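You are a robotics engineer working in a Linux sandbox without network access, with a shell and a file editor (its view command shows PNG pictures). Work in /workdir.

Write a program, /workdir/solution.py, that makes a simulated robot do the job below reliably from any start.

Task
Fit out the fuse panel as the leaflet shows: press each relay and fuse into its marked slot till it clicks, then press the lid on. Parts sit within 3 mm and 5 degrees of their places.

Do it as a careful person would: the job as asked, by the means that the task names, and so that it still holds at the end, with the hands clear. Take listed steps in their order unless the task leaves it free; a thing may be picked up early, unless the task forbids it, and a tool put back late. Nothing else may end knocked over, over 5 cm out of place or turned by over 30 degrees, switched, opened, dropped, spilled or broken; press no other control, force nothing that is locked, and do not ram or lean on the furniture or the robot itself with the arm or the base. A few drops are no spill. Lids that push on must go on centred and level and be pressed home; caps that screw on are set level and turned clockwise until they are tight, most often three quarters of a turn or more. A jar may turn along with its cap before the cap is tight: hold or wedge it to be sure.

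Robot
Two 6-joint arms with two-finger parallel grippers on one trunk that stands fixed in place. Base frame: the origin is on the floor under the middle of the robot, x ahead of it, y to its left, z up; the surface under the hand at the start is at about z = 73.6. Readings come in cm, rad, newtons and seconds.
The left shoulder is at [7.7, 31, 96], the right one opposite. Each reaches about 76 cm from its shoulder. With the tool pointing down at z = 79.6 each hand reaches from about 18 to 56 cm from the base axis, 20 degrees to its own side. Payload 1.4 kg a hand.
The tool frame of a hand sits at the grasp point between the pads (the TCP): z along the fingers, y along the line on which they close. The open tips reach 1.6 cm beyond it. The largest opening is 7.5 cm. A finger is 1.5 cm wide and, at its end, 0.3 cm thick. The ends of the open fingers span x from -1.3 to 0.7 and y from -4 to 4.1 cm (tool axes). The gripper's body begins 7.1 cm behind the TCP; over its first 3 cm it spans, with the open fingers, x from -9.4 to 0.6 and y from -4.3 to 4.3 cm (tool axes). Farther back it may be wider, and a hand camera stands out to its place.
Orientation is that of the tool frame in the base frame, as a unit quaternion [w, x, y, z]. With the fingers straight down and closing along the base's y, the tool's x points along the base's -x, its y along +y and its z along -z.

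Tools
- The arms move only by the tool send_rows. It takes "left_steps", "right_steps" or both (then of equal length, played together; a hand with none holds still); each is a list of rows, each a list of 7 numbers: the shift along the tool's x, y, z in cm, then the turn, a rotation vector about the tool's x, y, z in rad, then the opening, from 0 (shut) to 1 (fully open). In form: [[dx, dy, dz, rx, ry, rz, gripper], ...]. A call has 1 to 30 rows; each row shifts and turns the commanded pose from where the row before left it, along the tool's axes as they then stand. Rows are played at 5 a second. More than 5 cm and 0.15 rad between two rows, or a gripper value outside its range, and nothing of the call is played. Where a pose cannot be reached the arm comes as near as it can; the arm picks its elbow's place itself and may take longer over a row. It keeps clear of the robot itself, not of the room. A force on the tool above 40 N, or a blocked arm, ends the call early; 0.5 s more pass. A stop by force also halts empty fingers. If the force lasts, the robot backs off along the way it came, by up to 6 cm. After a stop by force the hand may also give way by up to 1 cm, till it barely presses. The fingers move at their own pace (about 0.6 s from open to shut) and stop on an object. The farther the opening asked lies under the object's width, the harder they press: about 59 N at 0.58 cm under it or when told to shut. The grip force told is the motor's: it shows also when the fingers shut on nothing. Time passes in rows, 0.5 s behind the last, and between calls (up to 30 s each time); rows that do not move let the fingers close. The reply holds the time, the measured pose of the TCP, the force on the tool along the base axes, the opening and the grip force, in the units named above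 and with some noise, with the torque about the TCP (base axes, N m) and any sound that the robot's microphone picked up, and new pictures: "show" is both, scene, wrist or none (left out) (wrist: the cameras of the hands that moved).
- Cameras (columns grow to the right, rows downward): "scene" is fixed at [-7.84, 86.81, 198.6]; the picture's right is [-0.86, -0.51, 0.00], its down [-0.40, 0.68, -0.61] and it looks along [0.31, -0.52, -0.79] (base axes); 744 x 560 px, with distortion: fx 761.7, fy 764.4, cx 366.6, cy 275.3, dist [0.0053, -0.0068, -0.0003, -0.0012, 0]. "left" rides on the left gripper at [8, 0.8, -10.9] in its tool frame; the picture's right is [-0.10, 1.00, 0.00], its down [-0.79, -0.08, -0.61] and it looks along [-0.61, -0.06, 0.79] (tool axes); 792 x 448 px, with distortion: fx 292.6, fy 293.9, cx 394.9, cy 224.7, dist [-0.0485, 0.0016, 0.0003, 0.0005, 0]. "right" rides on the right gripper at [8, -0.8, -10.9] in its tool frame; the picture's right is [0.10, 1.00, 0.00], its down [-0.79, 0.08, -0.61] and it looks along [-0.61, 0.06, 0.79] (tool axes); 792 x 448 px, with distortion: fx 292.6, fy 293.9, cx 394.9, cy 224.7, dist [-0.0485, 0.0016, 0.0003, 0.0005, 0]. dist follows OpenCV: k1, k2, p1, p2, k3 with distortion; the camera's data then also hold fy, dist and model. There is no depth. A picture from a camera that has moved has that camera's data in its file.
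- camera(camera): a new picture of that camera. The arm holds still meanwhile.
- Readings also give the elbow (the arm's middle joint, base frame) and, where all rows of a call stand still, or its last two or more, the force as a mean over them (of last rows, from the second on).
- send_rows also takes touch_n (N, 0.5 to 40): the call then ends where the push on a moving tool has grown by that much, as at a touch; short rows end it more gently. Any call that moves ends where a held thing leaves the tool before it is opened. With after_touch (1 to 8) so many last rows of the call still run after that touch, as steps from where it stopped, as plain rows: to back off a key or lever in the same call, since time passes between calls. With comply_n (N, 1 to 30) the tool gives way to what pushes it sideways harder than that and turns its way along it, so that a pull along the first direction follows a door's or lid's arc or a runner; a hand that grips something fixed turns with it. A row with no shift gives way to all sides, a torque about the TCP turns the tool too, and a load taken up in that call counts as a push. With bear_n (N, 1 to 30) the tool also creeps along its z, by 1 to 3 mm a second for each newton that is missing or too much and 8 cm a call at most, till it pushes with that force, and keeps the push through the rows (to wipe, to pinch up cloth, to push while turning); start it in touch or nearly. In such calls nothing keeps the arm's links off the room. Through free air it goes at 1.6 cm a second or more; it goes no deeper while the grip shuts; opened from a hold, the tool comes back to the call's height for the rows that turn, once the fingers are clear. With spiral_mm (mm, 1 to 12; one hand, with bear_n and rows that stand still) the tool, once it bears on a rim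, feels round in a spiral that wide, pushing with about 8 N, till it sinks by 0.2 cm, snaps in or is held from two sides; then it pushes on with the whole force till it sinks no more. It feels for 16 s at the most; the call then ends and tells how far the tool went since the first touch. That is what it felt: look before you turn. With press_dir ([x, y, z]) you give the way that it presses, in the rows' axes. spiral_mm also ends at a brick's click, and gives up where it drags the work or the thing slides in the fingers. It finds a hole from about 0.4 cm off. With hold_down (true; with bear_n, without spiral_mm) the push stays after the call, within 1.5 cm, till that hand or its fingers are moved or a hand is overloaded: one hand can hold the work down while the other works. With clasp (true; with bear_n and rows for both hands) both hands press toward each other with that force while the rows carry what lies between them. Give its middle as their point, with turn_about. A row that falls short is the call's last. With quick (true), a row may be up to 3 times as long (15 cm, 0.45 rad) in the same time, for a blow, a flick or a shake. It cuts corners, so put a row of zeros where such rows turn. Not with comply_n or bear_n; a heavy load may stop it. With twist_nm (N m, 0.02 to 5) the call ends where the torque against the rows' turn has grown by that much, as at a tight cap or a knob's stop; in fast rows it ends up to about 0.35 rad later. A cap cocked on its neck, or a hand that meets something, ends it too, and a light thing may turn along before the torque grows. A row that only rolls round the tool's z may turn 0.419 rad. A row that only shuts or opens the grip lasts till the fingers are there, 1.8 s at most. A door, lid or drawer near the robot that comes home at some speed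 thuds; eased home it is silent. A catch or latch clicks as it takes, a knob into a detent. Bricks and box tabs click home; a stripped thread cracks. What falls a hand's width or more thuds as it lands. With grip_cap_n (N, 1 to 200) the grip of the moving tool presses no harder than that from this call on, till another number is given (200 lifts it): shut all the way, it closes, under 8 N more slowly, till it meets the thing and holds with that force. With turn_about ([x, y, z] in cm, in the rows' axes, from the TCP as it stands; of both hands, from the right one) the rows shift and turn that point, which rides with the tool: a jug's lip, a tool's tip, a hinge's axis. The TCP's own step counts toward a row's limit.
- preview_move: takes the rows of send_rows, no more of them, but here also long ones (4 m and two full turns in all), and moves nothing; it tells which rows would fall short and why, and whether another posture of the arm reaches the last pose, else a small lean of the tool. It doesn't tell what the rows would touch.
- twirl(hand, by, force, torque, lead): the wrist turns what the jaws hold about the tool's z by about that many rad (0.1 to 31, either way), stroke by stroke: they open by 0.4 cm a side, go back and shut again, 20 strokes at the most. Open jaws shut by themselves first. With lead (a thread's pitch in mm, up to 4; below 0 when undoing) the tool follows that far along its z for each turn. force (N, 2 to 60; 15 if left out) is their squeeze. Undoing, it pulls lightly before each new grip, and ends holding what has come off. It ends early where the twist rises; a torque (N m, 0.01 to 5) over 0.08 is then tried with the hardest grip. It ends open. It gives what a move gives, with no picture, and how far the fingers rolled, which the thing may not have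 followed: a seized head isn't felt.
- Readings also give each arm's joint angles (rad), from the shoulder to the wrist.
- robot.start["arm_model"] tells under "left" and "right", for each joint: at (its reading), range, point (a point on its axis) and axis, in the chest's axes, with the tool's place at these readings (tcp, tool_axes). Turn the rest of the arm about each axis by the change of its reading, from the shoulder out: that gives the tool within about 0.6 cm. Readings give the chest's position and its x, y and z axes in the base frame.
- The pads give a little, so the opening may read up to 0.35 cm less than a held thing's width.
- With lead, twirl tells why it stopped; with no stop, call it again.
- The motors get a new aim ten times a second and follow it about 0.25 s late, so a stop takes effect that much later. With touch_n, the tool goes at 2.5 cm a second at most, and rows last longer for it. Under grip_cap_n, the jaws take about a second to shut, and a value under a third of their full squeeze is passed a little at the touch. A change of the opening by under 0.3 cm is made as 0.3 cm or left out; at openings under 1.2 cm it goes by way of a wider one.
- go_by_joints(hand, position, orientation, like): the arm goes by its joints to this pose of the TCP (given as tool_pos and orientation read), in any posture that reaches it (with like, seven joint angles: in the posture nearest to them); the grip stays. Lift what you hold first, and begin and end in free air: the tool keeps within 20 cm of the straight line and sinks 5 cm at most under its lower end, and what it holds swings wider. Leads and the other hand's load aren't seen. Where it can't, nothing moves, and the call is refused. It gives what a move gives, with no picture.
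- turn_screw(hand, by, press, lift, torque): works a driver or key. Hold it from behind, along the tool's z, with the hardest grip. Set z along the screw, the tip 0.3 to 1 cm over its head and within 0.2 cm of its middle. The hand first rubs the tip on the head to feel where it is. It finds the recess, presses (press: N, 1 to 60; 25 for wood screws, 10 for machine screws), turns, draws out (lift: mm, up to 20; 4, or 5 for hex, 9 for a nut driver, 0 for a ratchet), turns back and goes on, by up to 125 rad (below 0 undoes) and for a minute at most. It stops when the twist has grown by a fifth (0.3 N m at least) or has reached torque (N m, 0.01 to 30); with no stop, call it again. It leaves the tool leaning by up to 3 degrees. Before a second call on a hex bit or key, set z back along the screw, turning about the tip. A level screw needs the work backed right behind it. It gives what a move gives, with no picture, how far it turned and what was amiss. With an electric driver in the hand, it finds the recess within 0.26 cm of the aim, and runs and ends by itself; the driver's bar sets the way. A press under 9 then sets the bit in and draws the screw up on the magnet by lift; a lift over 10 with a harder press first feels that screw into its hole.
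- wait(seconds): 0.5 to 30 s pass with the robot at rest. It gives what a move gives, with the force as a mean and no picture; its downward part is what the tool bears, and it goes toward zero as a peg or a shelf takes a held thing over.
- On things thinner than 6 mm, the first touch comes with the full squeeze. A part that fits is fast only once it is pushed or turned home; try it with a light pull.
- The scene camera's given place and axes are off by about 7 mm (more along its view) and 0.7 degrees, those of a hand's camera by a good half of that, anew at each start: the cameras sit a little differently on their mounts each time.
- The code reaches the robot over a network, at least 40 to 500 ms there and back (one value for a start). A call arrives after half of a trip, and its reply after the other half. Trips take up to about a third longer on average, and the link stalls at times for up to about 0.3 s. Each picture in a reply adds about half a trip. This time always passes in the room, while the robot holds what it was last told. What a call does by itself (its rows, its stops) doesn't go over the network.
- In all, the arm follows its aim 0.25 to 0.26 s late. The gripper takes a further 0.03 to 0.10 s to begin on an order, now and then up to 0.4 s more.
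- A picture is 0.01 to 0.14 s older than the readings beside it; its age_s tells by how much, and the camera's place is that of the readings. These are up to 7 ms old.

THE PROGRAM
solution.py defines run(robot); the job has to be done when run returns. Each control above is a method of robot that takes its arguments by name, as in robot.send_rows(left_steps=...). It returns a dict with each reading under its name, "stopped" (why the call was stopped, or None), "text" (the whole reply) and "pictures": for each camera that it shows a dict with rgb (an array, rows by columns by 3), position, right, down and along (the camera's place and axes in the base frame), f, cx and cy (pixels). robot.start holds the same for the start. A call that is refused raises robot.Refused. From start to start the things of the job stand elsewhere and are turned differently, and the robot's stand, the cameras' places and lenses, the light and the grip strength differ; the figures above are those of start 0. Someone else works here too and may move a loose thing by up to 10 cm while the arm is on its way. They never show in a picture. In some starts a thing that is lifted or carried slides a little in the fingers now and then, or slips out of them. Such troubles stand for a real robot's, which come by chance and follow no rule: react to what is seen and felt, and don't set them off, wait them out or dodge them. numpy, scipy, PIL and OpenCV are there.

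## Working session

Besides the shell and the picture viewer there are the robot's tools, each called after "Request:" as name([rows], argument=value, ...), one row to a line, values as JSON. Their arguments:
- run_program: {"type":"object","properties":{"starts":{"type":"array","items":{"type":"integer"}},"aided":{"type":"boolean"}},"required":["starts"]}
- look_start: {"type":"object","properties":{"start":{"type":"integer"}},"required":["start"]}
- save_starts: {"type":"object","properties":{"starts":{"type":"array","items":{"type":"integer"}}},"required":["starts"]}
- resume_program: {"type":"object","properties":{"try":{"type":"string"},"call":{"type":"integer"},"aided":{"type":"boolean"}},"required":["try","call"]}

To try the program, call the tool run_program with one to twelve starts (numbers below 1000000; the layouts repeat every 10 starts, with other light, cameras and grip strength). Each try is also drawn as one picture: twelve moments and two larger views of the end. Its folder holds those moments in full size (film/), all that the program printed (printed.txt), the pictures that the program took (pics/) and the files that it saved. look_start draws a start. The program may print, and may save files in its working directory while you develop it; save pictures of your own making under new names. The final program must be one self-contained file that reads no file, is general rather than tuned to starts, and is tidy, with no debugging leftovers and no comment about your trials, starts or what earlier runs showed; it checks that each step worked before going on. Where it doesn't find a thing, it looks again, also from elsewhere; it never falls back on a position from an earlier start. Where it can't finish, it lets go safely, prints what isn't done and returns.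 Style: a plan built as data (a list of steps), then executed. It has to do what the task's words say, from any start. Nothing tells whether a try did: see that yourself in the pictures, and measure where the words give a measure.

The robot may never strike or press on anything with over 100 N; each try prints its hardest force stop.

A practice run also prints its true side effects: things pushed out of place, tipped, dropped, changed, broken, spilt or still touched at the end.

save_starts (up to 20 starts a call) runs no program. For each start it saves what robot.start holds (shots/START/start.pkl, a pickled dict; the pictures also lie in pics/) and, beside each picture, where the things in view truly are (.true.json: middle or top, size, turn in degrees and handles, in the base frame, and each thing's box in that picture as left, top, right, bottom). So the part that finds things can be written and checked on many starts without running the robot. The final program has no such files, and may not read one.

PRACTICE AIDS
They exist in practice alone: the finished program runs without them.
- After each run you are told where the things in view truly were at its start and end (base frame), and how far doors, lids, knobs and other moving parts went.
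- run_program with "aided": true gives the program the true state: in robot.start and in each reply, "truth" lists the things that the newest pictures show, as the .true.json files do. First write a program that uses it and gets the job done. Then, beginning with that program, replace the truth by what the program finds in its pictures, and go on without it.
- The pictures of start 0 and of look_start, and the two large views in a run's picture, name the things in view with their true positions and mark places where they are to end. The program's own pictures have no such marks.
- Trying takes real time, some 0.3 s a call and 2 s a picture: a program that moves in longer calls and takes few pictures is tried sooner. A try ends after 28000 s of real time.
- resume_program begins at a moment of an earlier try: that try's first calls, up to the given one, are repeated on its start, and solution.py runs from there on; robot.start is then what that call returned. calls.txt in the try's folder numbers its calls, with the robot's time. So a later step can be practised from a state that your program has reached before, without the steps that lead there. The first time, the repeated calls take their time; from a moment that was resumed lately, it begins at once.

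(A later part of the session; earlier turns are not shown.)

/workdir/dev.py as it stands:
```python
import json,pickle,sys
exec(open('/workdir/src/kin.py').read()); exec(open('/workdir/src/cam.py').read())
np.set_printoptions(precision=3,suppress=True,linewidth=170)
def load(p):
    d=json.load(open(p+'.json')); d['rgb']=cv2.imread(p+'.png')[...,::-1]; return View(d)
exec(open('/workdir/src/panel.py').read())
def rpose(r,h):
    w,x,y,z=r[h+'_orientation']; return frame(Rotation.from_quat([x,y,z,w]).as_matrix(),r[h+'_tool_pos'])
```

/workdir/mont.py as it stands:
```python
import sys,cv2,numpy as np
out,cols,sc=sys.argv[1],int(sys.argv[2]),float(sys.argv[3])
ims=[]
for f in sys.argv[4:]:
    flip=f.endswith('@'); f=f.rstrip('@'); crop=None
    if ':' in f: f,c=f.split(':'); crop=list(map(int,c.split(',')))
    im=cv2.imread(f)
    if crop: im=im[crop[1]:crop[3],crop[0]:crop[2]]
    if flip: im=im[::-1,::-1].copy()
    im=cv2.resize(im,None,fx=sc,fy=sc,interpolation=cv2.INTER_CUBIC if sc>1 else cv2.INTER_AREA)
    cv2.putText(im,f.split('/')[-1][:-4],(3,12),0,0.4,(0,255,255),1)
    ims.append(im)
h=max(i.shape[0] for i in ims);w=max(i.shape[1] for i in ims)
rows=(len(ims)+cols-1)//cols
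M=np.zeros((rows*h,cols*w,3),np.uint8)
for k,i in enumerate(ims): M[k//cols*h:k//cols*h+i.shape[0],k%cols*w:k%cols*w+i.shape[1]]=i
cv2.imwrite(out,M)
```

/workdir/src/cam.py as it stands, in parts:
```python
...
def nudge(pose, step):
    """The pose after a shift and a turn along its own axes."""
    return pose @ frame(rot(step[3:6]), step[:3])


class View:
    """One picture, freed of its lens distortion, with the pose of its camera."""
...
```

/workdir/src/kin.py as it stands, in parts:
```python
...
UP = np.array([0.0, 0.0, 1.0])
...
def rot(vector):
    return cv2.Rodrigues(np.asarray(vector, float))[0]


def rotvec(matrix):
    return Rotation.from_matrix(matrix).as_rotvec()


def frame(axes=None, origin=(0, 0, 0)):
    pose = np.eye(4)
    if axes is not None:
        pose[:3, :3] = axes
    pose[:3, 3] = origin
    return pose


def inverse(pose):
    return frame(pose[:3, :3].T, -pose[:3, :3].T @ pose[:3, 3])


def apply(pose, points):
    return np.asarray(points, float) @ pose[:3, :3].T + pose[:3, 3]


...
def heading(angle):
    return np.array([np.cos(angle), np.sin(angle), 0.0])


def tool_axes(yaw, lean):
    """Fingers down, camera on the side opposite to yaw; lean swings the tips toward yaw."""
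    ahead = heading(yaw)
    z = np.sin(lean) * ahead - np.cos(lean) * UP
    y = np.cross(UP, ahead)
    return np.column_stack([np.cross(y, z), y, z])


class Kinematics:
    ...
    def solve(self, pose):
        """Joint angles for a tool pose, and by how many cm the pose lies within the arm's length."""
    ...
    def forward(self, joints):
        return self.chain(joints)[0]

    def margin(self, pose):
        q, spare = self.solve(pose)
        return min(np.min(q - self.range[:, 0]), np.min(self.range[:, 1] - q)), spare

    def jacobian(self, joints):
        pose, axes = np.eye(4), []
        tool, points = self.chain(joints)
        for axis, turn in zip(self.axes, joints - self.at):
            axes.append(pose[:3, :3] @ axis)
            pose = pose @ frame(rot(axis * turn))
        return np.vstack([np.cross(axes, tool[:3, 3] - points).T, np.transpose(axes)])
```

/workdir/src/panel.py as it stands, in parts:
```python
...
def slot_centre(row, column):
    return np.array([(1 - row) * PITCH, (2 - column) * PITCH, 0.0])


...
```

```bash
cd /workdir; cat > src/ex_arm.py <<'E'

import pickle, time, os
np.set_printoptions(precision=2, suppress=True, linewidth=200)
D = np.radians
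LOGF = open('log.txt', 'w')
def log(*a): print(*a, file=LOGF, flush=True)
GAINS = np.array([80, 80, 80, 10, 10, 10.])
BAND = np.array([3, 9, 6, 6, 4, 8])*1e-3
REC = []
class Arm:
    def __init__(s, robot, name, off, mount):
        s.robot, s.name = robot, name
        d = robot.start
        d0 = pickle.load(open('/workdir/shots/0/start.pkl', 'rb'))
        s.kin = Kinematics(d0['arm_model'][name], frame(np.array(d0['chest axes']).T, d0['chest position']))
        s.m0 = inverse(s.kin.home) @ View(d0['pictures'][name]).pose
        s.off = D(off); s.mount = nudge(s.m0, np.r_[mount[:3], D(mount[3:])])
        s.take(d); s.qc = s.q.copy(); s.grip = min(1, d[name+'_width']/7.5); s.n = 0
    def take(s, r):
        s.r = r
        q = np.array(r[s.name+'_joint angles'])[s.kin.keep]
        s.q = q + np.linalg.pinv(s.kin.jacobian(q)[:3]) @ (r[s.name+'_tool_pos']-s.kin.forward(q)[:3, 3])
        s.pose = s.kin.forward(s.q+s.off)
        s.F = np.array(r.get(s.name+'_mean force', r[s.name+'_wrist_force']))
    def ik(s, P): return s.kin.solve(P)[0]-s.off
    def rows(s, qs, **kw):
        for i in range(0, len(qs), 30):
            rows = []
            for q in qs[i:i+30]:
                d = inverse(s.kin.forward(s.qc)) @ s.kin.forward(q)
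                rows.append([*map(float, d[:3, 3].round(5)), *map(float, rotvec(d[:3, :3]).round(6)), float(s.grip)])
                s.qc = q
            r = s.robot.send_rows(**{s.name+'_steps': rows}, **kw)
            s.take(r); REC.append((s.name, s.q, s.qc, r))
            extra = [l for l in r['text'].split('\n') if not l.startswith(('left_', 'right_', 'chest', 'clock', 'left joints', 'right joints'))]
            if r['stopped'] or extra: log('  !!', len(REC), r['stopped'], extra)
            if r['stopped']: s.qc = s.q.copy(); break
        return r
    def to(s, b, step=0.07, still=1, **kw):
        a = s.qc; n = int(np.abs(a-b).max()/step)+1
        return s.rows([a+(b-a)*t for t in np.linspace(0, 1, n+1)[1:]]+[b]*still, **kw)
    def go(s, P, **kw):
        m = s.kin.margin(P); assert m[0] > .03 and m[1] > .1, m
        return s.to(s.ik(P), **kw)
    def line(s, P, step=0.8, **kw):
        A = s.kin.forward(s.qc+s.off)
        d = P[:3,3]-A[:3,3]; w = rotvec(P[:3,:3]@A[:3,:3].T)
        n = int(max(np.linalg.norm(d)/step, np.linalg.norm(w)/0.08))+1
        return s.rows([s.ik(frame(rot(w*t)@A[:3,:3], A[:3,3]+d*t)) for t in np.linspace(0,1,n+1)[1:]], **kw)
    def settle(s, P, tol=.06, tries=6, verbose=False):
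        g = s.ik(P); e = []
        for i in range(tries):
            if np.linalg.norm((s.pose[:3,3]-P[:3,3])*[1,1,.4]) < tol: break
            k = np.clip((g-s.q)/.002, -1, 1)
            s.to(g+BAND*k+(1-abs(k))*np.clip(s.qc-s.q, -BAND*.6, BAND*.6), step=.01, still=0)
            e.append(s.pose[:3,3]-P[:3,3])
        if verbose: log('   settle', *e)
    def push(s, P, F, step=.01, **kw):
        q = s.ik(P)
        return s.to(q+s.kin.jacobian(q)[:3].T@np.array(F)/100/GAINS, step=step, **kw)
    def opening(s, w, **kw):
        s.grip = w/7.5
        return s.rows([s.qc], **kw)
    def look(s): return s.rows([s.qc], show='wrist')
    def near(s, name):
        t = min((t for t in s.r['truth'] if t['name'] == name), key=lambda t: np.linalg.norm(t['centre']-s.pose[:3,3]))
        return np.r_[t['centre'], t['yaw'], t['tilt']]
def up(P, z): return frame(None, (0, 0, z)) @ P
def arms(robot):
    return (Arm(robot, 'left', [-.5, -.1, .4, .45, .4, .4], [-.22, -.26, .09, .2, .2, .2]), Arm(robot, 'right', [.4, .2, -.2, -.1, .7, 1.1], [.11, -.21, .55, .1, 0, .1]))
G = frame(rot([0, 0, .1065]), [50.62, 8.12, 77.51])
E
cat > src/ex3.py <<'E'
def run(robot):
    L, R = arms(robot)
    F = 'maxi fuse'
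    def st(tag, A=L, n=F): log(len(REC), tag, A.pose[:3,3], A.near(n), 'F', A.F, 'w', A.r[A.name+'_width'], A.r[A.name+'_grip_force'])
    P = frame(tool_axes(D(-1), 0), (31.4, 32.9, 75.2))
    L.grip = 4.6/7.5; L.go(up(P, 6)); L.look(); L.line(up(P, 1.5)); L.settle(up(P, 1.5), verbose=True); L.look()
    L.push(P, [0, 0, -3], still=2); st('down'); L.opening(0); st('shut'); L.line(up(P, 4)); L.look(); st('up')
    P = frame(tool_axes(D(-90), 0), (28, 31, 75.2))
    L.line(up(P, 4)); L.line(up(P, 1)); L.push(P, [0, 0, -2.5], still=2); st('put'); L.opening(4.6); L.line(up(P, 6)); L.look(); st('left')
    t = L.near(F); b = D(t[3]+90)
    A = tool_axes(b+np.pi, D(-42)); low = np.r_[t[:2], 73.6] - heading(b)*(1.65-.7)
    P = frame(A, low - A@[-.8, 0, 1.6])
    L.go(up(P, 6)); L.look(); L.line(up(P, 1.5)); L.settle(up(P, 1.5), verbose=True); L.look(); log(P[:3,3])
    L.push(P, [0, 0, -3], still=2, show='both'); st('down'); L.opening(0, show='wrist'); st('shut')
    t = L.near(F); b = D(t[3]+90)
    part = frame(np.column_stack([-UP, np.cross(-heading(b), -UP), -heading(b)]), np.r_[t[:2], 74.05]+heading(b)*1.65)
    hold = inverse(L.pose) @ part; log(hold)
    L.line(up(P, 8)); L.look(); st('up')
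    S = G @ inverse(hold)
    L.go(frame(S[:3,:3], (38, 20, 86))); L.look(); st('turned')
    L.go(up(S, 4)); L.look(); st('over')
    R.go(frame(tool_axes(D(75), D(35)), (47, -1, 83))); R.look()
    L.line(up(S, 1)); L.settle(up(S, .5), verbose=True); L.look(); st('hover'); R.look()
    for f in (2, 4, 6):
        L.push(S, [0, 0, -f], still=2, step=.004); st(f'push{f}'); log('    tip', (inverse(G)@L.pose@hold)[:3,3])
    L.look(); R.look(); st('end')
    pickle.dump((REC, hold), open('log.pkl', 'wb'))
E
cat src/kin.py src/cam.py src/panel.py src/ex_arm.py src/ex3.py > solution.py
```

```text
(no output)
```

Request:
run_program(starts=[0], aided=true)

```text
start 0: the program ran to its end; ended at 85 s after 54 calls; force stops 0; side effects: panel fuse is still touched; picture: runs/005_start0/film.png
truly, at the start (base frame, cm): relay middle [37.2, -12.6, 75.0], turned 27.0 degrees; relay middle [54.8, -14.0, 75.0], turned 147.0 degrees; relay middle [32.6, 5.9, 75.0], turned 5.0 degrees; relay middle [34.0, -34.1, 75.0], turned 79.0 degrees; relay middle [25.9, -12.4, 75.0], turned 34.0 degrees; maxi fuse middle [33.1, 38.6, 74.0], turned -39.0 degrees; maxi fuse middle [62.8, 4.3, 74.0], turned 76.0 degrees; maxi fuse middle [35.8, 46.2, 74.0], turned 20.0 degrees; maxi fuse middle [55.1, 33.9, 74.0], turned 12.0 degrees; maxi fuse middle [30.8, 32.9, 74.0], turned 89.0 degrees; maxi fuse middle [62.3, 28.4, 74.0], turned 125.0 degrees; maxi fuse middle [64.8, 20.3, 74.0], turned -127.0 degrees; maxi fuse middle [33.1, 16.4, 74.0], turned 99.0 degrees; maxi fuse middle [56.4, 48.1, 74.0], turned 10.0 degrees; maxi fuse middle [37.9, 53.0, 74.0], turned 59.0 degrees; fuse panel lid middle [71.6, -31.2, 77.1], turned 52.0 degrees
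truly, at the end (base frame, cm): relay middle [54.8, -14.0, 75.0], turned 147.0 degrees; relay middle [32.6, 5.9, 75.0], turned 5.0 degrees; relay middle [34.0, -34.1, 75.0], turned 79.0 degrees; relay middle [25.9, -12.4, 75.0], turned 34.0 degrees; maxi fuse middle [33.1, 38.6, 74.0], turned -39.0 degrees; maxi fuse middle [62.8, 4.3, 74.0], turned 76.0 degrees; maxi fuse middle [35.8, 46.2, 74.0], turned 20.0 degrees; maxi fuse middle [55.1, 33.9, 74.0], turned 12.0 degrees; maxi fuse middle [50.9, 7.4, 79.3], turned 95.0 degrees; maxi fuse middle [62.3, 28.4, 74.0], turned 125.0 degrees; maxi fuse middle [64.8, 20.3, 74.0], turned -127.0 degrees; maxi fuse middle [33.1, 16.4, 74.0], turned 99.0 degrees; maxi fuse middle [56.4, 48.1, 74.0], turned 10.0 degrees; maxi fuse middle [37.9, 53.0, 74.0], turned 59.0 degrees; fuse panel lid middle [71.6, -31.2, 77.1], turned 52.0 degrees; relay stand middle [46.3, -22.8, 74.5], turned -84.0 degrees
```

```bash
cd /workdir; R=$(ls -d runs/* | tail -1); cat $R/log.txt; ls $R/pics/*.png | xargs -n1 basename | tr '\n' ' '
```

```text
   settle [-0.28 -0.05 -0.14] [0.1  0.07 0.11] [-0.29 -0.06 -0.12] [-0.24  0.02 -0.11] [0.24 0.03 0.23] [-0.22  0.03 -0.16]
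11 down [31.36 32.83 75.17] [30.8 32.9 74.  89.  90. ] F [-0.99  0.3   2.97] w 4.59 0.0
12 shut [31.36 32.87 75.16] [30.8 32.6 74.1 89.  90. ] F [0.6  0.42 1.7 ] w 2.82 58.9
14 up [31.32 32.85 79.04] [30.7 32.6 77.9 89.  90. ] F [ 0.14  0.16 -1.42] w 2.82 58.5
17 put [27.8  30.88 75.22] [28.3 31.8 74.1  0.  90. ] F [-1.65  0.66  4.27] w 2.79 59.4
20 left [27.84 30.9  80.96] [28.3 31.8 74.   0.  90. ] F [-0.39  0.11 -1.39] w 4.59 0.0
   settle [-0.08 -0.08 -0.18] [-0.11  0.12 -0.01] [ 0.08 -0.04  0.03] [-0.18  0.04 -0.24] [-0.17  0.09 -0.22] [-0.18  0.13 -0.14]
[28.3  30.37 75.32]
31 down [28.32 30.19 75.91] [28.3 31.8 74.   0.  90. ] F [-2.67  2.38 14.79] w 4.59 0.0
32 shut [28.36 30.19 75.94] [28.9 32.  74.1 -2.  91. ] F [-1.35  0.36 13.22] w 2.82 59.1
[[-0.67 -0.03 -0.75  1.32]
 [ 0.    1.   -0.04  0.62]
 [ 0.75 -0.03 -0.66  3.7 ]
 [ 0.    0.    0.    1.  ]]
34 up [28.06 30.43 83.01] [28.6 32.2 81.1 -2.  90. ] F [ 0.75 -0.14 -1.39] w 2.82 59.0
36 turned [37.93 19.98 85.67] [39.8 19.8 83.6 95.   1. ] F [ 1.43 -0.57 -0.33] w 2.82 58.9
38 over [48.67  7.41 85.09] [50.5  7.3 82.9 95.   1. ] F [-1.31  1.9  -0.31] w 2.82 59.0
   settle [ 0.28 -0.01  0.12] [0.13 0.1  0.03] [0.16 0.21 0.01] [0.07 0.04 0.06] [0.04 0.08 0.01] [ 0.11 -0.    0.04]
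48 hover [48.9   7.45 81.51] [50.8  7.4 79.3 96.   1. ] F [ 0.68  0.47 -0.09] w 2.82 58.5
50 push2 [48.95  7.46 81.4 ] [50.9  7.4 79.3 96.   1. ] F [-4.42  3.85  4.97] w 2.82 58.9
    tip [0.18 0.   0.43]
51 push4 [48.98  7.47 81.36] [50.9  7.4 79.3 95.   0. ] F [-1.06  1.37  5.17] w 2.82 58.9
    tip [0.22 0.   0.4 ]
52 push6 [48.98  7.47 81.36] [50.9  7.4 79.3 95.   0. ] F [-1.23  1.19  5.03] w 2.82 59.2
    tip [0.22 0.   0.4 ]
54 end [48.98  7.47 81.36] [50.9  7.4 79.3 95.   0. ] F [-1.33  1.3   5.21] w 2.82 58.5
000_left.png 000_right.png 000_scene.png 002_left.png 012_left.png 017_left.png 025_left.png 027_left.png 037_left.png 038_left.png 038_scene.png 039_left.png 041_left.png 044_left.png 047_left.png 050_right.png 059_left.png 060_right.png 065_left.png 067_right.png 
```

```bash
cd /workdir; P=runs/005_start0/pics; python3 mont.py v/a.png 3 2 $P/038_left.png:280,120,520,300@ $P/039_left.png:280,120,520,300@ $P/038_scene.png:230,260,470,440 $P/059_left.png:280,120,520,300@ $P/065_left.png:280,120,520,300@ $P/067_right.png:280,150,520,330@;
```

```text
(no output)
```

View /workdir/v/a.png

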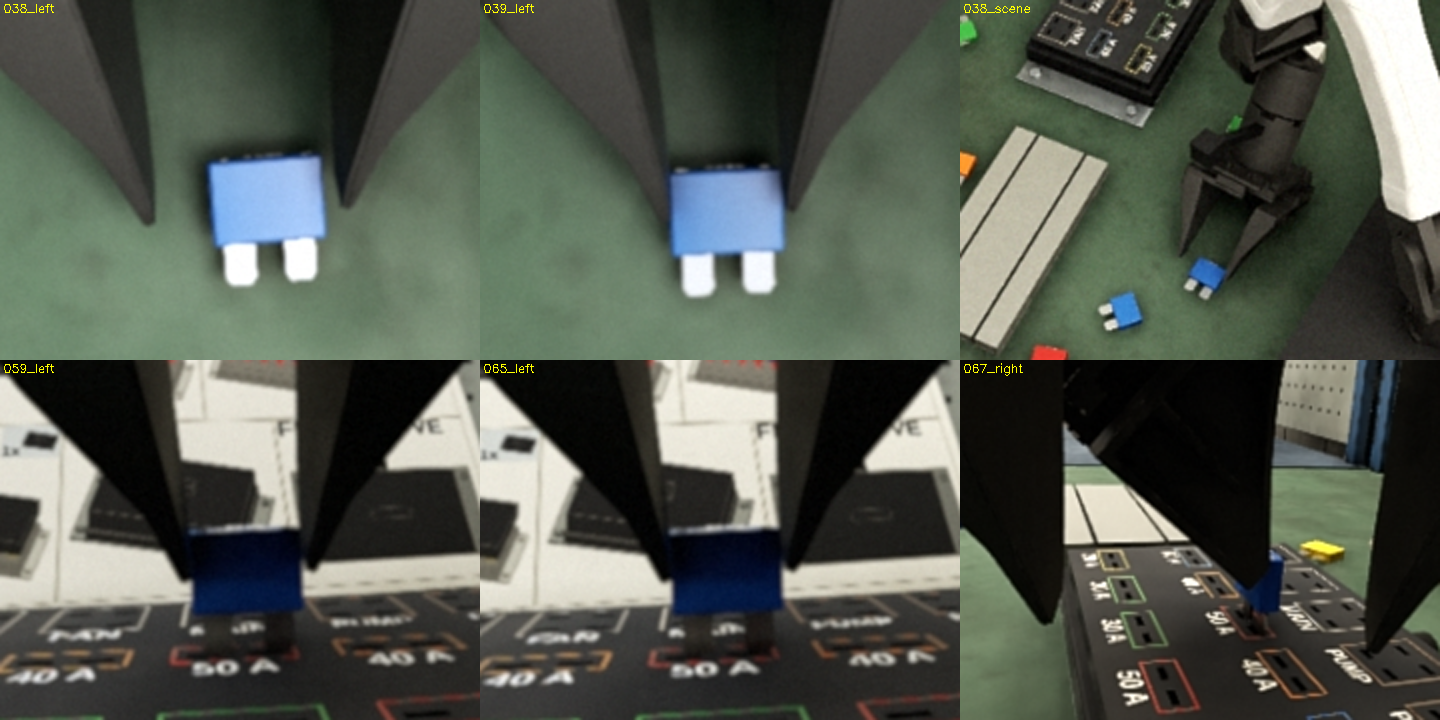

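```bash
cd /workdir; python3 - <<'E'
from dev import *
REC,hold=pickle.load(open('runs/005_start0/log.pkl','rb'))
for i in (29,30,31):
    r=REC[i][3]; T=rpose(r,'left'); F=np.array(r['left_wrist_force']); M=np.array(r['left_moment'])
    print(F,M,T[:3,3],np.cross(F,M)/(F@F)*100)
E
cat > src/ex4.py <<'E'
def run(robot):
    L, R = arms(robot)
    L.grip = 0
    F = 'maxi fuse'
    rng = np.random.default_rng(0)
    slot = G @ frame(None, slot_centre(1, 0)+[0, 0, .1])
    hs = []
    def tip():
        t = L.near(F); return frame(rot([0, 0, D(t[3]-90)]), t[:3]-[0, 0, 1.65])
    hold = inverse(L.pose) @ tip()
    S = slot @ inverse(hold)
    for z in (3, 2.5, 2, 1.5, 1):
        L.line(up(S, z)); hs.append((inverse(L.pose)@tip())[:3,3])
    hold[:3,3] = np.mean(hs, 0); log(hold, np.std(hs, 0))
    S = slot @ inverse(hold)
    def st(tag): log(len(REC), tag, (inverse(slot)@L.pose@hold)[:3,3], 'true', (inverse(slot)@tip())[:3,3], L.near(F)[3:], 'F', L.F, L.r['left_width'])
    for dx, dy in [(x, 0) for x in (-.4, -.3, -.2, -.1, 0, .1, .2, .3, .4)]+[(0, y) for y in (-.4, -.3, -.2, -.1, .1, .2, .3, .4, 0)]:
        T = slot @ frame(None, (dx, dy, 0)) @ inverse(hold)
        L.line(up(T, .9)); L.settle(up(T, .3), tol=.1, tries=3)
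        L.push(T, [0, 0, -2.5], still=2, step=.006); st(f'peck {dx} {dy}')
        L.line(up(L.pose, 1))
    L.push(S, [0, 0, -2.5], still=2, step=.006)
    for f in (5, 8, 11, 14, 17, 20, 23, 26, 30):
        L.push(up(S, -.6), [0, 0, -f], still=2); st(f'push{f}')
    L.look()
    pickle.dump((REC, hold), open('log.pkl', 'wb'))
E
cat src/kin.py src/cam.py src/panel.py src/ex_arm.py src/ex4.py > solution.py
```

```text
[ 0.7  0.3 -1.1] [-0.03  0.01  0.03] [28.39 30.06 76.49] [1.117 0.67  0.894]
[-2.9  0.8 13.2] [-1.23 -0.14 -0.28] [28.59 29.74 75.71] [ 0.886 -9.301  0.758]
[-0.1 -0.2 14.3] [-1.52  0.05 -0.06] [28.63 29.75 75.74] [ -0.344 -10.63   -0.151]
```

Request:
resume_program(try="runs/005_start0", call=38, aided=true)

```text
start 0: the program ran to its end; ended at 217 s after 112 calls; force stops 0; side effects: panel fuse is still touched; picture: runs/006_start0/film.png
truly, at the start (base frame, cm): relay middle [37.2, -12.6, 75.0], turned 27.0 degrees; relay middle [54.8, -14.0, 75.0], turned 147.0 degrees; relay middle [32.6, 5.9, 75.0], turned 5.0 degrees; relay middle [34.0, -34.1, 75.0], turned 79.0 degrees; relay middle [25.9, -12.4, 75.0], turned 34.0 degrees; maxi fuse middle [33.1, 38.6, 74.0], turned -39.0 degrees; maxi fuse middle [62.8, 4.3, 74.0], turned 76.0 degrees; maxi fuse middle [35.8, 46.2, 74.0], turned 20.0 degrees; maxi fuse middle [55.1, 33.9, 74.0], turned 12.0 degrees; maxi fuse middle [30.8, 32.9, 74.0], turned 89.0 degrees; maxi fuse middle [62.3, 28.4, 74.0], turned 125.0 degrees; maxi fuse middle [64.8, 20.3, 74.0], turned -127.0 degrees; maxi fuse middle [33.1, 16.4, 74.0], turned 99.0 degrees; maxi fuse middle [56.4, 48.1, 74.0], turned 10.0 degrees; maxi fuse middle [37.9, 53.0, 74.0], turned 59.0 degrees;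 fuse panel lid middle [71.6, -31.2, 77.1], turned 52.0 degrees
truly, at the end (base frame, cm): relay middle [37.2, -12.6, 75.0], turned 27.0 degrees; relay middle [54.8, -14.0, 75.0], turned 147.0 degrees; relay middle [32.6, 5.9, 75.0], turned 5.0 degrees; relay middle [34.0, -34.1, 75.0], turned 79.0 degrees; relay middle [25.9, -12.4, 75.0], turned 34.0 degrees; maxi fuse middle [33.1, 38.6, 74.0], turned -39.0 degrees; maxi fuse middle [62.8, 4.3, 74.0], turned 76.0 degrees; maxi fuse middle [35.8, 46.2, 74.0], turned 20.0 degrees; maxi fuse middle [55.1, 33.9, 74.0], turned 12.0 degrees; maxi fuse middle [49.8, 16.6, 78.1], turned 96.0 degrees; maxi fuse middle [62.3, 28.4, 74.0], turned 125.0 degrees; maxi fuse middle [64.8, 20.3, 74.0], turned -127.0 degrees; maxi fuse middle [33.1, 16.4, 74.0], turned 99.0 degrees; maxi fuse middle [56.4, 48.1, 74.0], turned 10.0 degrees; maxi fuse middle [37.9, 53.0, 74.0], turned 59.0 degrees; fuse panel lid middle [71.6, -31.2, 77.1], turned 52.0 degrees
```

```bash
cd /workdir; R=$(ls -d runs/* | tail -1); echo $R; cat $R/log.txt
```

```text
runs/006_start0
[[-0.66 -0.03 -0.75  1.6 ]
 [-0.01  1.   -0.04 -0.41]
 [ 0.75 -0.02 -0.66  3.86]
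 [ 0.    0.    0.    1.  ]] [0.02 0.03 0.04]
7 peck -0.4 0 [-0.37  0.02 -0.05] true [-0.28  0.06  0.04] [96.  1.] F [-0.87  0.24  4.1 ] 2.82
10 peck -0.3 0 [-0.34 -0.01 -0.05] true [-0.28  0.06  0.04] [96.  1.] F [-0.97  0.53  5.04] 2.82
16 peck -0.2 0 [-0.25 -0.   -0.04] true [-0.08  0.04  0.04] [96.  1.] F [-1.73  1.13  5.21] 2.82
21 peck -0.1 0 [-0.2   0.02 -0.04] true [-0.07  0.14  0.04] [96.  1.] F [-1.06  0.23  5.9 ] 2.82
24 peck 0 0 [-0.23  0.16 -0.06] true [-0.17  0.15  0.04] [96.  2.] F [-3.78  1.84  5.17] 2.82
30 peck 0.1 0 [ 0.09 -0.02 -0.03] true [0.22 0.01 0.04] [96.  1.] F [-0.24  0.18  5.47] 2.82
35 peck 0.2 0 [ 0.13  0.   -0.05] true [0.22 0.01 0.04] [96.  1.] F [-3.07  0.86  4.79] 2.82
41 peck 0.3 0 [ 0.22  0.07 -0.05] true [0.33 0.1  0.04] [96.  1.] F [-2.93  1.2   4.87] 2.82
47 peck 0.4 0 [ 0.23 -0.04 -0.04] true [ 0.32 -0.    0.04] [96.  2.] F [-2.33  0.72  4.27] 2.82
53 peck 0 -0.4 [ 0.04 -0.4  -0.13] true [ 0.17 -0.39 -0.06] [96.  1.] F [ 0.77 -1.    2.17] 2.82
59 peck 0 -0.3 [ 0.01 -0.41 -0.15] true [ 0.19 -0.29 -0.16] [96.  1.] F [ 0.87 -0.2   2.69] 2.82
65 peck 0 -0.2 [-0.16 -0.2  -0.01] true [-0.   -0.17  0.04] [96.  1.] F [-1.63  0.93  4.12] 2.82
71 peck 0 -0.1 [ 0.05  0.04 -0.05] true [0.13 0.12 0.04] [96.  1.] F [-1.37  0.73  3.48] 2.82
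76 peck 0 0.1 [-0.15  0.08 -0.04] true [-0.07  0.14  0.04] [96.  1.] F [-0.37 -0.08  4.12] 2.82
82 peck 0 0.2 [-0.12  0.16 -0.03] true [0.04 0.23 0.04] [96.  1.] F [ 0.34 -0.28  3.84] 2.82
88 peck 0 0.3 [-0.03  0.19 -0.04] true [0.14 0.22 0.04] [96.  2.] F [-1.61  1.19  3.3 ] 2.82
94 peck 0 0.4 [-0.21  0.33 -0.05] true [-0.15  0.35  0.04] [96.  2.] F [-2.88  0.94  7.04] 2.82
100 peck 0 0 [-0.16 -0.08 -0.02] true [0.03 0.13 0.04] [96.  2.] F [-1.43  1.22  4.71] 2.82
103 push5 [-0.14 -0.13 -0.18] true [ 0.01 -0.07  0.04] [96.  1.] F [-4.37  0.91 12.04] 2.82
104 push8 [-0.18 -0.11 -0.28] true [ 0.01 -0.07  0.04] [96.  1.] F [-5.03  0.68 14.15] 2.82
105 push11 [-0.26 -0.3  -1.05] true [ 0.09 -0.28 -0.66] [96.  1.] F [-0.29 -0.04 10.29] 2.82
106 push14 [-0.38 -0.32 -1.32] true [ 0.09 -0.28 -0.86] [96.  1.] F [ 0.76  0.03 10.1 ] 2.79
  !! 107 None ['heard: snap']
107 push17 [-0.47 -0.31 -1.62] true [ 0.09 -0.28 -1.06] [96.  1.] F [ 2.25 -0.96 12.  ] 2.79
108 push20 [-0.79 -0.26 -1.85] true [ 0.09 -0.28 -1.16] [96.  1.] F [ 1.43 -0.2  13.93] 2.79
109 push23 [-0.82 -0.23 -1.95] true [ 0.09 -0.28 -1.16] [96.  1.] F [ 1.78 -1.44 17.63] 2.79
110 push26 [-0.92 -0.17 -2.15] true [ 0.09 -0.28 -1.16] [96.  1.] F [ 1.42 -1.66 19.38] 2.79
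111 push30 [-1.21 -0.15 -2.52] true [ 0.09 -0.28 -1.16] [96.  1.] F [ 5.91 -2.66 19.23] 2.79
```

```bash
cd /workdir
cat > src/ex5.py <<'E'
def run(robot):
    L, R = arms(robot)
    L.grip = 0
    F = 'maxi fuse'
    rng = np.random.default_rng(0)
    slot = G @ frame(None, slot_centre(1, 0)+[0.1, -.28, .14])
    hs = []
    def tip():
        t = L.near(F); return frame(rot([0, 0, D(t[3]-90)]), t[:3]-[0, 0, 1.65])
    hold = inverse(L.pose) @ tip()
    hold[:3,3] = [1.6,-.41,3.86]
    hold = hold @ frame(None, (.1,.04,.08))
    S = slot @ inverse(hold)
    L.line(up(S, 2))
    def st(tag): log(len(REC), tag, (inverse(slot)@L.pose@hold)[:3,3], 'true', (inverse(slot)@tip())[:3,3], L.near(F)[3:], 'F', L.F, L.r['clock'])
    def at(dx, dy, dz=0): return slot @ frame(None, (dx, dy, dz)) @ inverse(hold)
    def cmd(P, f):
        q = L.ik(P); return q+L.kin.jacobian(q)[:3].T@(slot[:3,:3]@f)/100/GAINS
    L.line(at(-1.8, 0, .8))
    for N in (2, 4):
        L.push(at(-1.8, 0), [0, 0, -N], still=2); st('blank')
        for f in (0, .7, 1.4):
            for sg in (1, -1):
                b = cmd(at(-1.8+.3*sg, 0), [f*sg, 0, -N]); a = L.qc
                L.rows([a+(b-a)*t for t in (.33, .67, 1)]); st(f'  N{N} f{f*sg}')
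    L.line(up(L.pose, 1))
    offs = rng.uniform(-.25, .25, (5, 2))
    for N, f in ((2, .5), (3.5, 1.2)):
      for dx, dy in offs:
        L.line(at(dx, dy-.3, .8)); L.push(at(dx, dy-.3), [0, 0, -N], still=0, step=.015)
        qs = []; a = L.qc
        for k in range(10):
            sg = (-1)**k*(k < 9)
            b = cmd(at(dx+.35*sg, dy+(-.3+.7*k/8)*(k < 9)), [f*sg, 0, -N])
            qs += [a+(b-a)*t for t in (.33, .67, 1)]; a = b
        L.rows(qs); st(f'raster {N} {dx:.2f} {dy:.2f}')
        L.line(up(L.pose, 1.5))
    for dx, dy in offs[:4]:
        L.line(at(dx, dy, .8)); L.to(L.qc+L.ik(at(dx, dy, .1))-L.q)
        down = L.pose[:3,:3].T @ -UP
        L.rows([L.qc]*3, bear_n=8, spiral_mm=5, press_dir=[float(x) for x in down]); st(f'spiral {dx:.2f} {dy:.2f}')
        L.qc = L.q.copy()
        L.line(up(L.pose, 2.5)); st('  up'); L.qc = L.q.copy()
    pickle.dump((REC, hold), open('log.pkl', 'wb'))
E
cat src/kin.py src/cam.py src/panel.py src/ex_arm.py src/ex5.py > solution.py
```

```text
(no output)
```

Request:
resume_program(try="runs/005_start0", call=38, aided=true)

```text
start 0: the program ran to its end; ended at 255 s after 73 calls; force stops 0; side effects: panel fuse is still touched; picture: runs/007_start0/film.png
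truly, at the start (base frame, cm): relay middle [37.2, -12.6, 75.0], turned 27.0 degrees; relay middle [54.8, -14.0, 75.0], turned 147.0 degrees; relay middle [32.6, 5.9, 75.0], turned 5.0 degrees; relay middle [34.0, -34.1, 75.0], turned 79.0 degrees; relay middle [25.9, -12.4, 75.0], turned 34.0 degrees; maxi fuse middle [33.1, 38.6, 74.0], turned -39.0 degrees; maxi fuse middle [62.8, 4.3, 74.0], turned 76.0 degrees; maxi fuse middle [35.8, 46.2, 74.0], turned 20.0 degrees; maxi fuse middle [55.1, 33.9, 74.0], turned 12.0 degrees; maxi fuse middle [30.8, 32.9, 74.0], turned 89.0 degrees; maxi fuse middle [62.3, 28.4, 74.0], turned 125.0 degrees; maxi fuse middle [64.8, 20.3, 74.0], turned -127.0 degrees; maxi fuse middle [33.1, 16.4, 74.0], turned 99.0 degrees; maxi fuse middle [56.4, 48.1, 74.0], turned 10.0 degrees; maxi fuse middle [37.9, 53.0, 74.0], turned 59.0 degrees; fuse panel lid middle [71.6, -31.2, 77.1], turned 52.0 degrees
truly, at the end (base frame, cm): relay middle [37.2, -12.6, 75.0], turned 27.0 degrees; relay middle [54.8, -14.0, 75.0], turned 147.0 degrees; relay middle [32.6, 5.9, 75.0], turned 5.0 degrees; relay middle [34.0, -34.1, 75.0], turned 79.0 degrees; relay middle [25.9, -12.4, 75.0], turned 34.0 degrees; maxi fuse middle [33.1, 38.6, 74.0], turned -39.0 degrees; maxi fuse middle [62.8, 4.3, 74.0], turned 76.0 degrees; maxi fuse middle [35.8, 46.2, 74.0], turned 20.0 degrees; maxi fuse middle [55.1, 33.9, 74.0], turned 12.0 degrees; maxi fuse middle [49.9, 16.5, 80.5], turned 95.0 degrees; maxi fuse middle [62.3, 28.4, 74.0], turned 125.0 degrees; maxi fuse middle [64.8, 20.3, 74.0], turned -127.0 degrees; maxi fuse middle [33.1, 16.4, 74.0], turned 99.0 degrees; maxi fuse middle [56.4, 48.1, 74.0], turned 10.0 degrees; maxi fuse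 middle [37.9, 53.0, 74.0], turned 59.0 degrees; fuse panel lid middle [71.6, -31.2, 77.1], turned 52.0 degrees
```

```bash
cd /workdir; R=$(ls -d runs/* | tail -1); echo $R; cat $R/log.txt
```

```text
runs/007_start0
3 blank [-1.7  -0.01  0.01] true [-1.71  0.08 -0.  ] [96.  1.] F [-1.88  1.07  4.55] 67.6
4   N2 f0 [-1.46 -0.01  0.01] true [-1.52  0.06 -0.  ] [96.  1.] F [-2.2  1.2  2.4] 68.8
5   N2 f0 [-1.55 -0.17  0.02] true [-1.52  0.06 -0.  ] [96.  0.] F [ 1.3 -1.1  5. ] 70.0
6   N2 f0.7 [-1.27  0.02  0.  ] true [-1.33 -0.06 -0.  ] [96.  0.] F [-3.1 -0.4  4.5] 71.2
7   N2 f-0.7 [-1.43 -0.21 -0.  ] true [-1.33 -0.06 -0.  ] [96.  0.] F [ 1.4 -0.7  2. ] 72.5
8   N2 f1.4 [-1.19 -0.07  0.04] true [-1.23 -0.07 -0.  ] [96.  0.] F [ 1.9 -1.2  2.7] 73.8
9   N2 f-1.4 [-1.74 -0.16  0.  ] true [-1.62  0.07 -0.  ] [96.  1.] F [-2.6  3.3  4.7] 75.0
10 blank [-1.68  0.03 -0.06] true [-1.62  0.07 -0.  ] [96.  0.] F [-2.69  0.35  5.01] 76.5
11   N4 f0 [-1.55  0.04 -0.07] true [-1.53 -0.04 -0.  ] [96.  1.] F [-4.1  2.2  5.2] 77.7
12   N4 f0 [-1.61 -0.04 -0.02] true [-1.52  0.06 -0.  ] [96.  0.] F [ 2.8 -0.5  4.5] 78.9
13   N4 f0.7 [-1.51 -0.05 -0.02] true [-1.52  0.06 -0.  ] [96.  0.] F [-4.4  1.8  2.6] 80.1
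14   N4 f-0.7 [-1.64 -0.12 -0.04] true [-1.52  0.06 -0.  ] [96.  1.] F [ 1.2 -0.4  3.3] 81.3
15   N4 f1.4 [-1.36  0.13 -0.03] true [-1.42  0.05 -0.  ] [96.  0.] F [-3.3  0.   2.8] 82.6
16   N4 f-1.4 [-1.72 -0.01 -0.05] true [-1.6   0.17 -0.  ] [96.  1.] F [ 3.5 -2.1  4.7] 83.8
20 raster 2 0.07 -0.12 [-0.02 -0.25 -0.27] true [ 0.07 -0.11 -0.3 ] [96.  1.] F [-0.5  2.1  5.4] 94.7
24 raster 2 -0.23 -0.24 [-0.04 -0.24 -0.15] true [ 0.07 -0.11 -0.2 ] [96.  1.] F [1.3 0.4 0.1] 104.8
28 raster 2 0.16 0.21 [ 0.07  0.04 -0.35] true [ 0.09 -0.01 -0.4 ] [96.  2.] F [-6.   2.2  3. ] 115.2
32 raster 2 0.05 0.11 [ 0.01 -0.13 -0.21] true [ 0.09 -0.01 -0.3 ] [96.  2.] F [ 1.5 -0.5  0.6] 125.3
36 raster 2 0.02 0.22 [-0.13  0.27  0.  ] true [-0.08  0.31 -0.  ] [95.  2.] F [-2.9  0.7  3.5] 135.4
40 raster 3.5 0.07 -0.12 [ 0.05 -0.01 -0.51] true [ 0.09 -0.01 -0.5 ] [96.  2.] F [ 0.8  0.4 -0.3] 145.7
44 raster 3.5 -0.23 -0.24 [-0.06 -0.13 -0.37] true [-0.02 -0.1  -0.4 ] [96.  1.] F [0.1 0.5 2.3] 156.0
48 raster 3.5 0.16 0.21 [ 0.62  0.5  -0.04] true [ 0.77  0.72 -0.  ] [96.  1.] F [0.2 1.3 2.1] 166.3
52 raster 3.5 0.05 0.11 [ 0.37  0.29 -0.02] true [ 0.44  0.45 -0.  ] [97.  1.] F [-1.2  2.2  3. ] 176.8
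56 raster 3.5 0.02 0.22 [ 0.22  0.51 -0.06] true [ 0.36  0.66 -0.  ] [97.  1.] F [-2.2  1.3  5.6] 187.6
  !! 60 None ['the left tool went since the first touch: [-0.43, -0.05, -0.46]']
60 spiral 0.07 -0.12 [ 1.4  -0.86 -0.17] true [ 1.21 -0.74 -0.  ] [96. 19.] F [-2.37  0.03 10.3 ] 209.4
61   up [ 0.83 -0.55  0.04] true [ 0.64 -0.47  0.1 ] [96. 14.] F [ 2.4 -2.5  1.9] 210.9
  !! 64 stopped in row 3 (left hand): it sank and bears again, or is held from two sides; the commanded pose is now the measured one ['the left tool went since the first touch: [-0.04, 0.01, -0.6]', 'heard: snap', 'stopped in row 3 (left hand): it sank and bears again, or is held from two sides; the commanded pose is now the measured one']
64 spiral -0.23 -0.24 [ 0.01 -0.03 -1.02] true [-0.01 -0.   -1.1 ] [96.  2.] F [ 0.77 -0.33  9.55] 218.3
  !! 65 None ['heard: pop']
65   up [ 0.01 -0.21  0.9 ] true [-0.01 -0.    0.8 ] [96.  2.] F [ 1.2  0.7 -3.2] 219.8
  !! 68 None ['the left tool went since the first touch: [-0.49, -0.15, -0.52]']
68 spiral 0.16 0.21 [ 0.96 -0.65 -0.14] true [ 0.85 -0.39 -0.  ] [98. 21.] F [-1.92  0.1  10.  ] 239.7
69   up [-0.13 -0.34 -0.03] true [-0.12 -0.09 -0.  ] [97. 16.] F [0.7 0.1 5. ] 241.1
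  !! 72 stopped in row 3 (left hand): it sank and bears again, or is held from two sides; the commanded pose is now the measured one ['the left tool went since the first touch: [0.08, 0.02, -0.5]', 'heard: snap', 'stopped in row 3 (left hand): it sank and bears again, or is held from two sides; the commanded pose is now the measured one']
72 spiral 0.05 0.11 [-0.08  0.02 -1.06] true [-0.01 -0.   -1.1 ] [95.  3.] F [-2.98 -0.68 11.3 ] 253.8
  !! 73 None ['heard: pop']
73   up [-0.   -0.19  1.26] true [ 0.07 -0.11  1.2 ] [95.  3.] F [ 0.9 -0.8 -3. ] 255.2
```

```bash
cd /workdir
cat > src/ex6.py <<'E'
def run(robot):
    L, R = arms(robot)
    def st(tag, A, n): log(len(REC), tag, A.pose[:3,3], A.near(n), 'F', A.F, 'w', A.r[A.name+'_width'])
    def grasp(p, yaw, lean, c=(0, 0, .9)):
        A = tool_axes(D(yaw), D(lean)); return frame(A, np.array(p)-A@c)
    N = 'fuse panel lid'
    P = grasp((71.6, -31.2, 79.9), -38, 54)
    R.go(frame(tool_axes(D(-10), D(20)), (55, -28, 90))); R.look()
    R.go(up(P, 5)); R.look(); R.line(up(P, .3)); R.settle(P, tol=.15, tries=3); R.look(); st('at', R, N)
    R.opening(0, show='wrist'); st('shut', R, N)
    t = R.near(N); hold = inverse(R.pose) @ frame(rot([0, 0, D(t[3]-90)]), t[:3]-[0, 0, 3.5])
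    R.line(up(P, 9)); R.look(); st('up', R, N)
    G2 = frame(rot([0, 0, .1065]), [50.73, 7.85, 77.6])
    S = G2 @ inverse(hold)
    def sl(tag):
        t = R.near(N); log(len(REC), tag, (inverse(G2)@R.pose@hold)[:3,3], 'true', apply(inverse(G2), t[:3]-[0,0,3.5]), t[3:], R.F)
    R.go(up(S, 5)); R.look(); sl('over')
    L.go(frame(tool_axes(D(-50), D(40)), (39, 25, 83))); L.look()
    R.line(up(S, 1.5)); sl('hover')
    t = R.near(N); hold[:3,3] = apply(inverse(R.pose), t[:3]-[0, 0, 3.5]); S = G2 @ inverse(hold)
    R.settle(up(S, .6), tol=.1, tries=4); sl('hover'); L.look()
    R.push(S, [0, 0, -1], still=2); sl('touch'); L.look()
    def cmd(P, f):
        q = R.ik(P); return q+R.kin.jacobian(q)[:3].T@(G2[:3,:3]@f)/100/GAINS
    for rep in range(2):
        qs = []
        for k in range(30):
            a = k*1.05; r = np.sin(np.pi*k/29); u = np.array([np.cos(a), np.sin(a), 0])*r
            qs.append(cmd(G2@frame(None, u*.4)@inverse(hold), u*1.0+[0, 0, -2]))
        R.rows(qs); sl('stir')
    for f in (4, 8, 12, 16, 20, 24, 28):
        Q = S.copy(); Q[:3,3] = R.pose[:3,3]
        r = R.push(Q, [0, 0, -f], still=2, step=.02); sl(f'push{f}')
        if 'heard' in r['text']: break
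    L.look()
    for f in (12, 6, 2, 1):
        Q = S.copy(); Q[:3,3] = R.pose[:3,3]; R.push(Q, [0, 0, -f], still=0, step=.04); sl('ease')
    R.opening(7.5); R.line(up(R.pose, 6)); R.look(); L.look(); sl('off')
    N = 'relay'
    P = grasp(np.array([34, -34.1, 75])-heading(D(79))*.8, -101, -37)
    R.go(up(P, 12)); R.grip = 5/7.5; R.line(up(P, 7)); R.look(); R.line(up(P, 2.5)); R.look(); R.line(P); R.settle(P, tol=.15, tries=2); R.look(); R.opening(0, show='wrist'); st('shut', R, N)
    R.line(up(P, 7)); P = grasp((32, -30, 73.6+2.7), -45, 53)
    R.go(up(P, 5)); R.look(); st('turned', R, N); R.line(up(P, .8)); R.push(P, [0, 0, -1.5], still=2); st('stood', R, N)
    R.opening(3.4); R.opening(5.5); R.line(up(P, 7)); R.look(); st('left', R, N)
    t = R.near(N); P = grasp(t[:3]+[0, 0, .8], 45, 40)
    R.go(up(P, 7)); R.look(); R.line(up(P, 2.5)); R.look(); R.line(P); R.look(); R.opening(0, show='wrist'); st('shut', R, N); R.opening(7.5); R.line(up(P, 8)); st('left', R, N)
    P = grasp(np.array([46.3, -22.8, 74.6])+heading(D(-84))*7.5, 96, 0)
    R.go(up(P, 6)); R.look(); R.line(P); R.opening(0); log(R.r['right_width']); R.line(up(P, 4), show='both'); R.to(R.qc, still=3); log(R.pose[:3,3]-P[:3,3], R.F)
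    R.line(P); R.opening(7.5); R.line(up(P, 8))
    N = 'maxi fuse'
    P = grasp((62.8, 28.7, 74.5), 0, 42, (.7, 0, 1.6)); L.grip = 0
    L.line(up(L.pose, 6)); L.go(up(P, 8)); L.line(up(P, 1)); L.push(P, [0, 0, -3], still=2, show='wrist'); st('on', L, N)
    for k in range(1, 4):
        L.push(frame(None, (-2*k, 0, 0))@P, [-1, 0, -3], step=.02); st('drag', L, N)
    L.look(); L.line(up(L.pose, 5))
    pickle.dump((REC, hold), open('log.pkl', 'wb'))
E
cat src/kin.py src/cam.py src/panel.py src/ex_arm.py src/ex6.py > solution.py
```

```text
(no output)
```

Request:
run_program(starts=[0], aided=true)

```text
start 0: the program ran to its end; ended at 148 s after 85 calls; force stops 0; side effects: none; picture: runs/008_start0/film.png
truly, at the start (base frame, cm): relay middle [37.2, -12.6, 75.0], turned 27.0 degrees; relay middle [54.8, -14.0, 75.0], turned 147.0 degrees; relay middle [32.6, 5.9, 75.0], turned 5.0 degrees; relay middle [34.0, -34.1, 75.0], turned 79.0 degrees; relay middle [25.9, -12.4, 75.0], turned 34.0 degrees; maxi fuse middle [33.1, 38.6, 74.0], turned -39.0 degrees; maxi fuse middle [62.8, 4.3, 74.0], turned 76.0 degrees; maxi fuse middle [35.8, 46.2, 74.0], turned 20.0 degrees; maxi fuse middle [55.1, 33.9, 74.0], turned 12.0 degrees; maxi fuse middle [30.8, 32.9, 74.0], turned 89.0 degrees; maxi fuse middle [62.3, 28.4, 74.0], turned 125.0 degrees; maxi fuse middle [64.8, 20.3, 74.0], turned -127.0 degrees; maxi fuse middle [33.1, 16.4, 74.0], turned 99.0 degrees; maxi fuse middle [56.4, 48.1, 74.0], turned 10.0 degrees; maxi fuse middle [37.9, 53.0, 74.0], turned 59.0 degrees; fuse panel lid middle [71.6, -31.2, 77.1], turned 52.0 degrees
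truly, at the end (base frame, cm): relay middle [37.2, -12.6, 75.0], turned 27.0 degrees; relay middle [54.8, -14.0, 75.0], turned 147.0 degrees; relay middle [32.6, 5.9, 75.0], turned 5.0 degrees; relay middle [34.4, -24.2, 75.0], turned 79.0 degrees; relay middle [25.9, -12.4, 75.0], turned 34.0 degrees; maxi fuse middle [33.1, 38.6, 74.0], turned -39.0 degrees; maxi fuse middle [62.8, 4.3, 74.0], turned 76.0 degrees; maxi fuse middle [35.8, 46.2, 74.0], turned 20.0 degrees; maxi fuse middle [55.1, 33.9, 74.0], turned 12.0 degrees; maxi fuse middle [30.8, 32.9, 74.0], turned 89.0 degrees; maxi fuse middle [56.3, 28.5, 74.0], turned 125.0 degrees; maxi fuse middle [64.8, 20.3, 74.0], turned -127.0 degrees; maxi fuse middle [33.1, 16.4, 74.0], turned 99.0 degrees; maxi fuse middle [56.4, 48.1, 74.0], turned 10.0 degrees; maxi fuse middle [37.9, 53.0, 74.0], turned 59.0 degrees; fuse panel lid middle [50.7, 7.8, 79.9], turned 96.0 degrees
```

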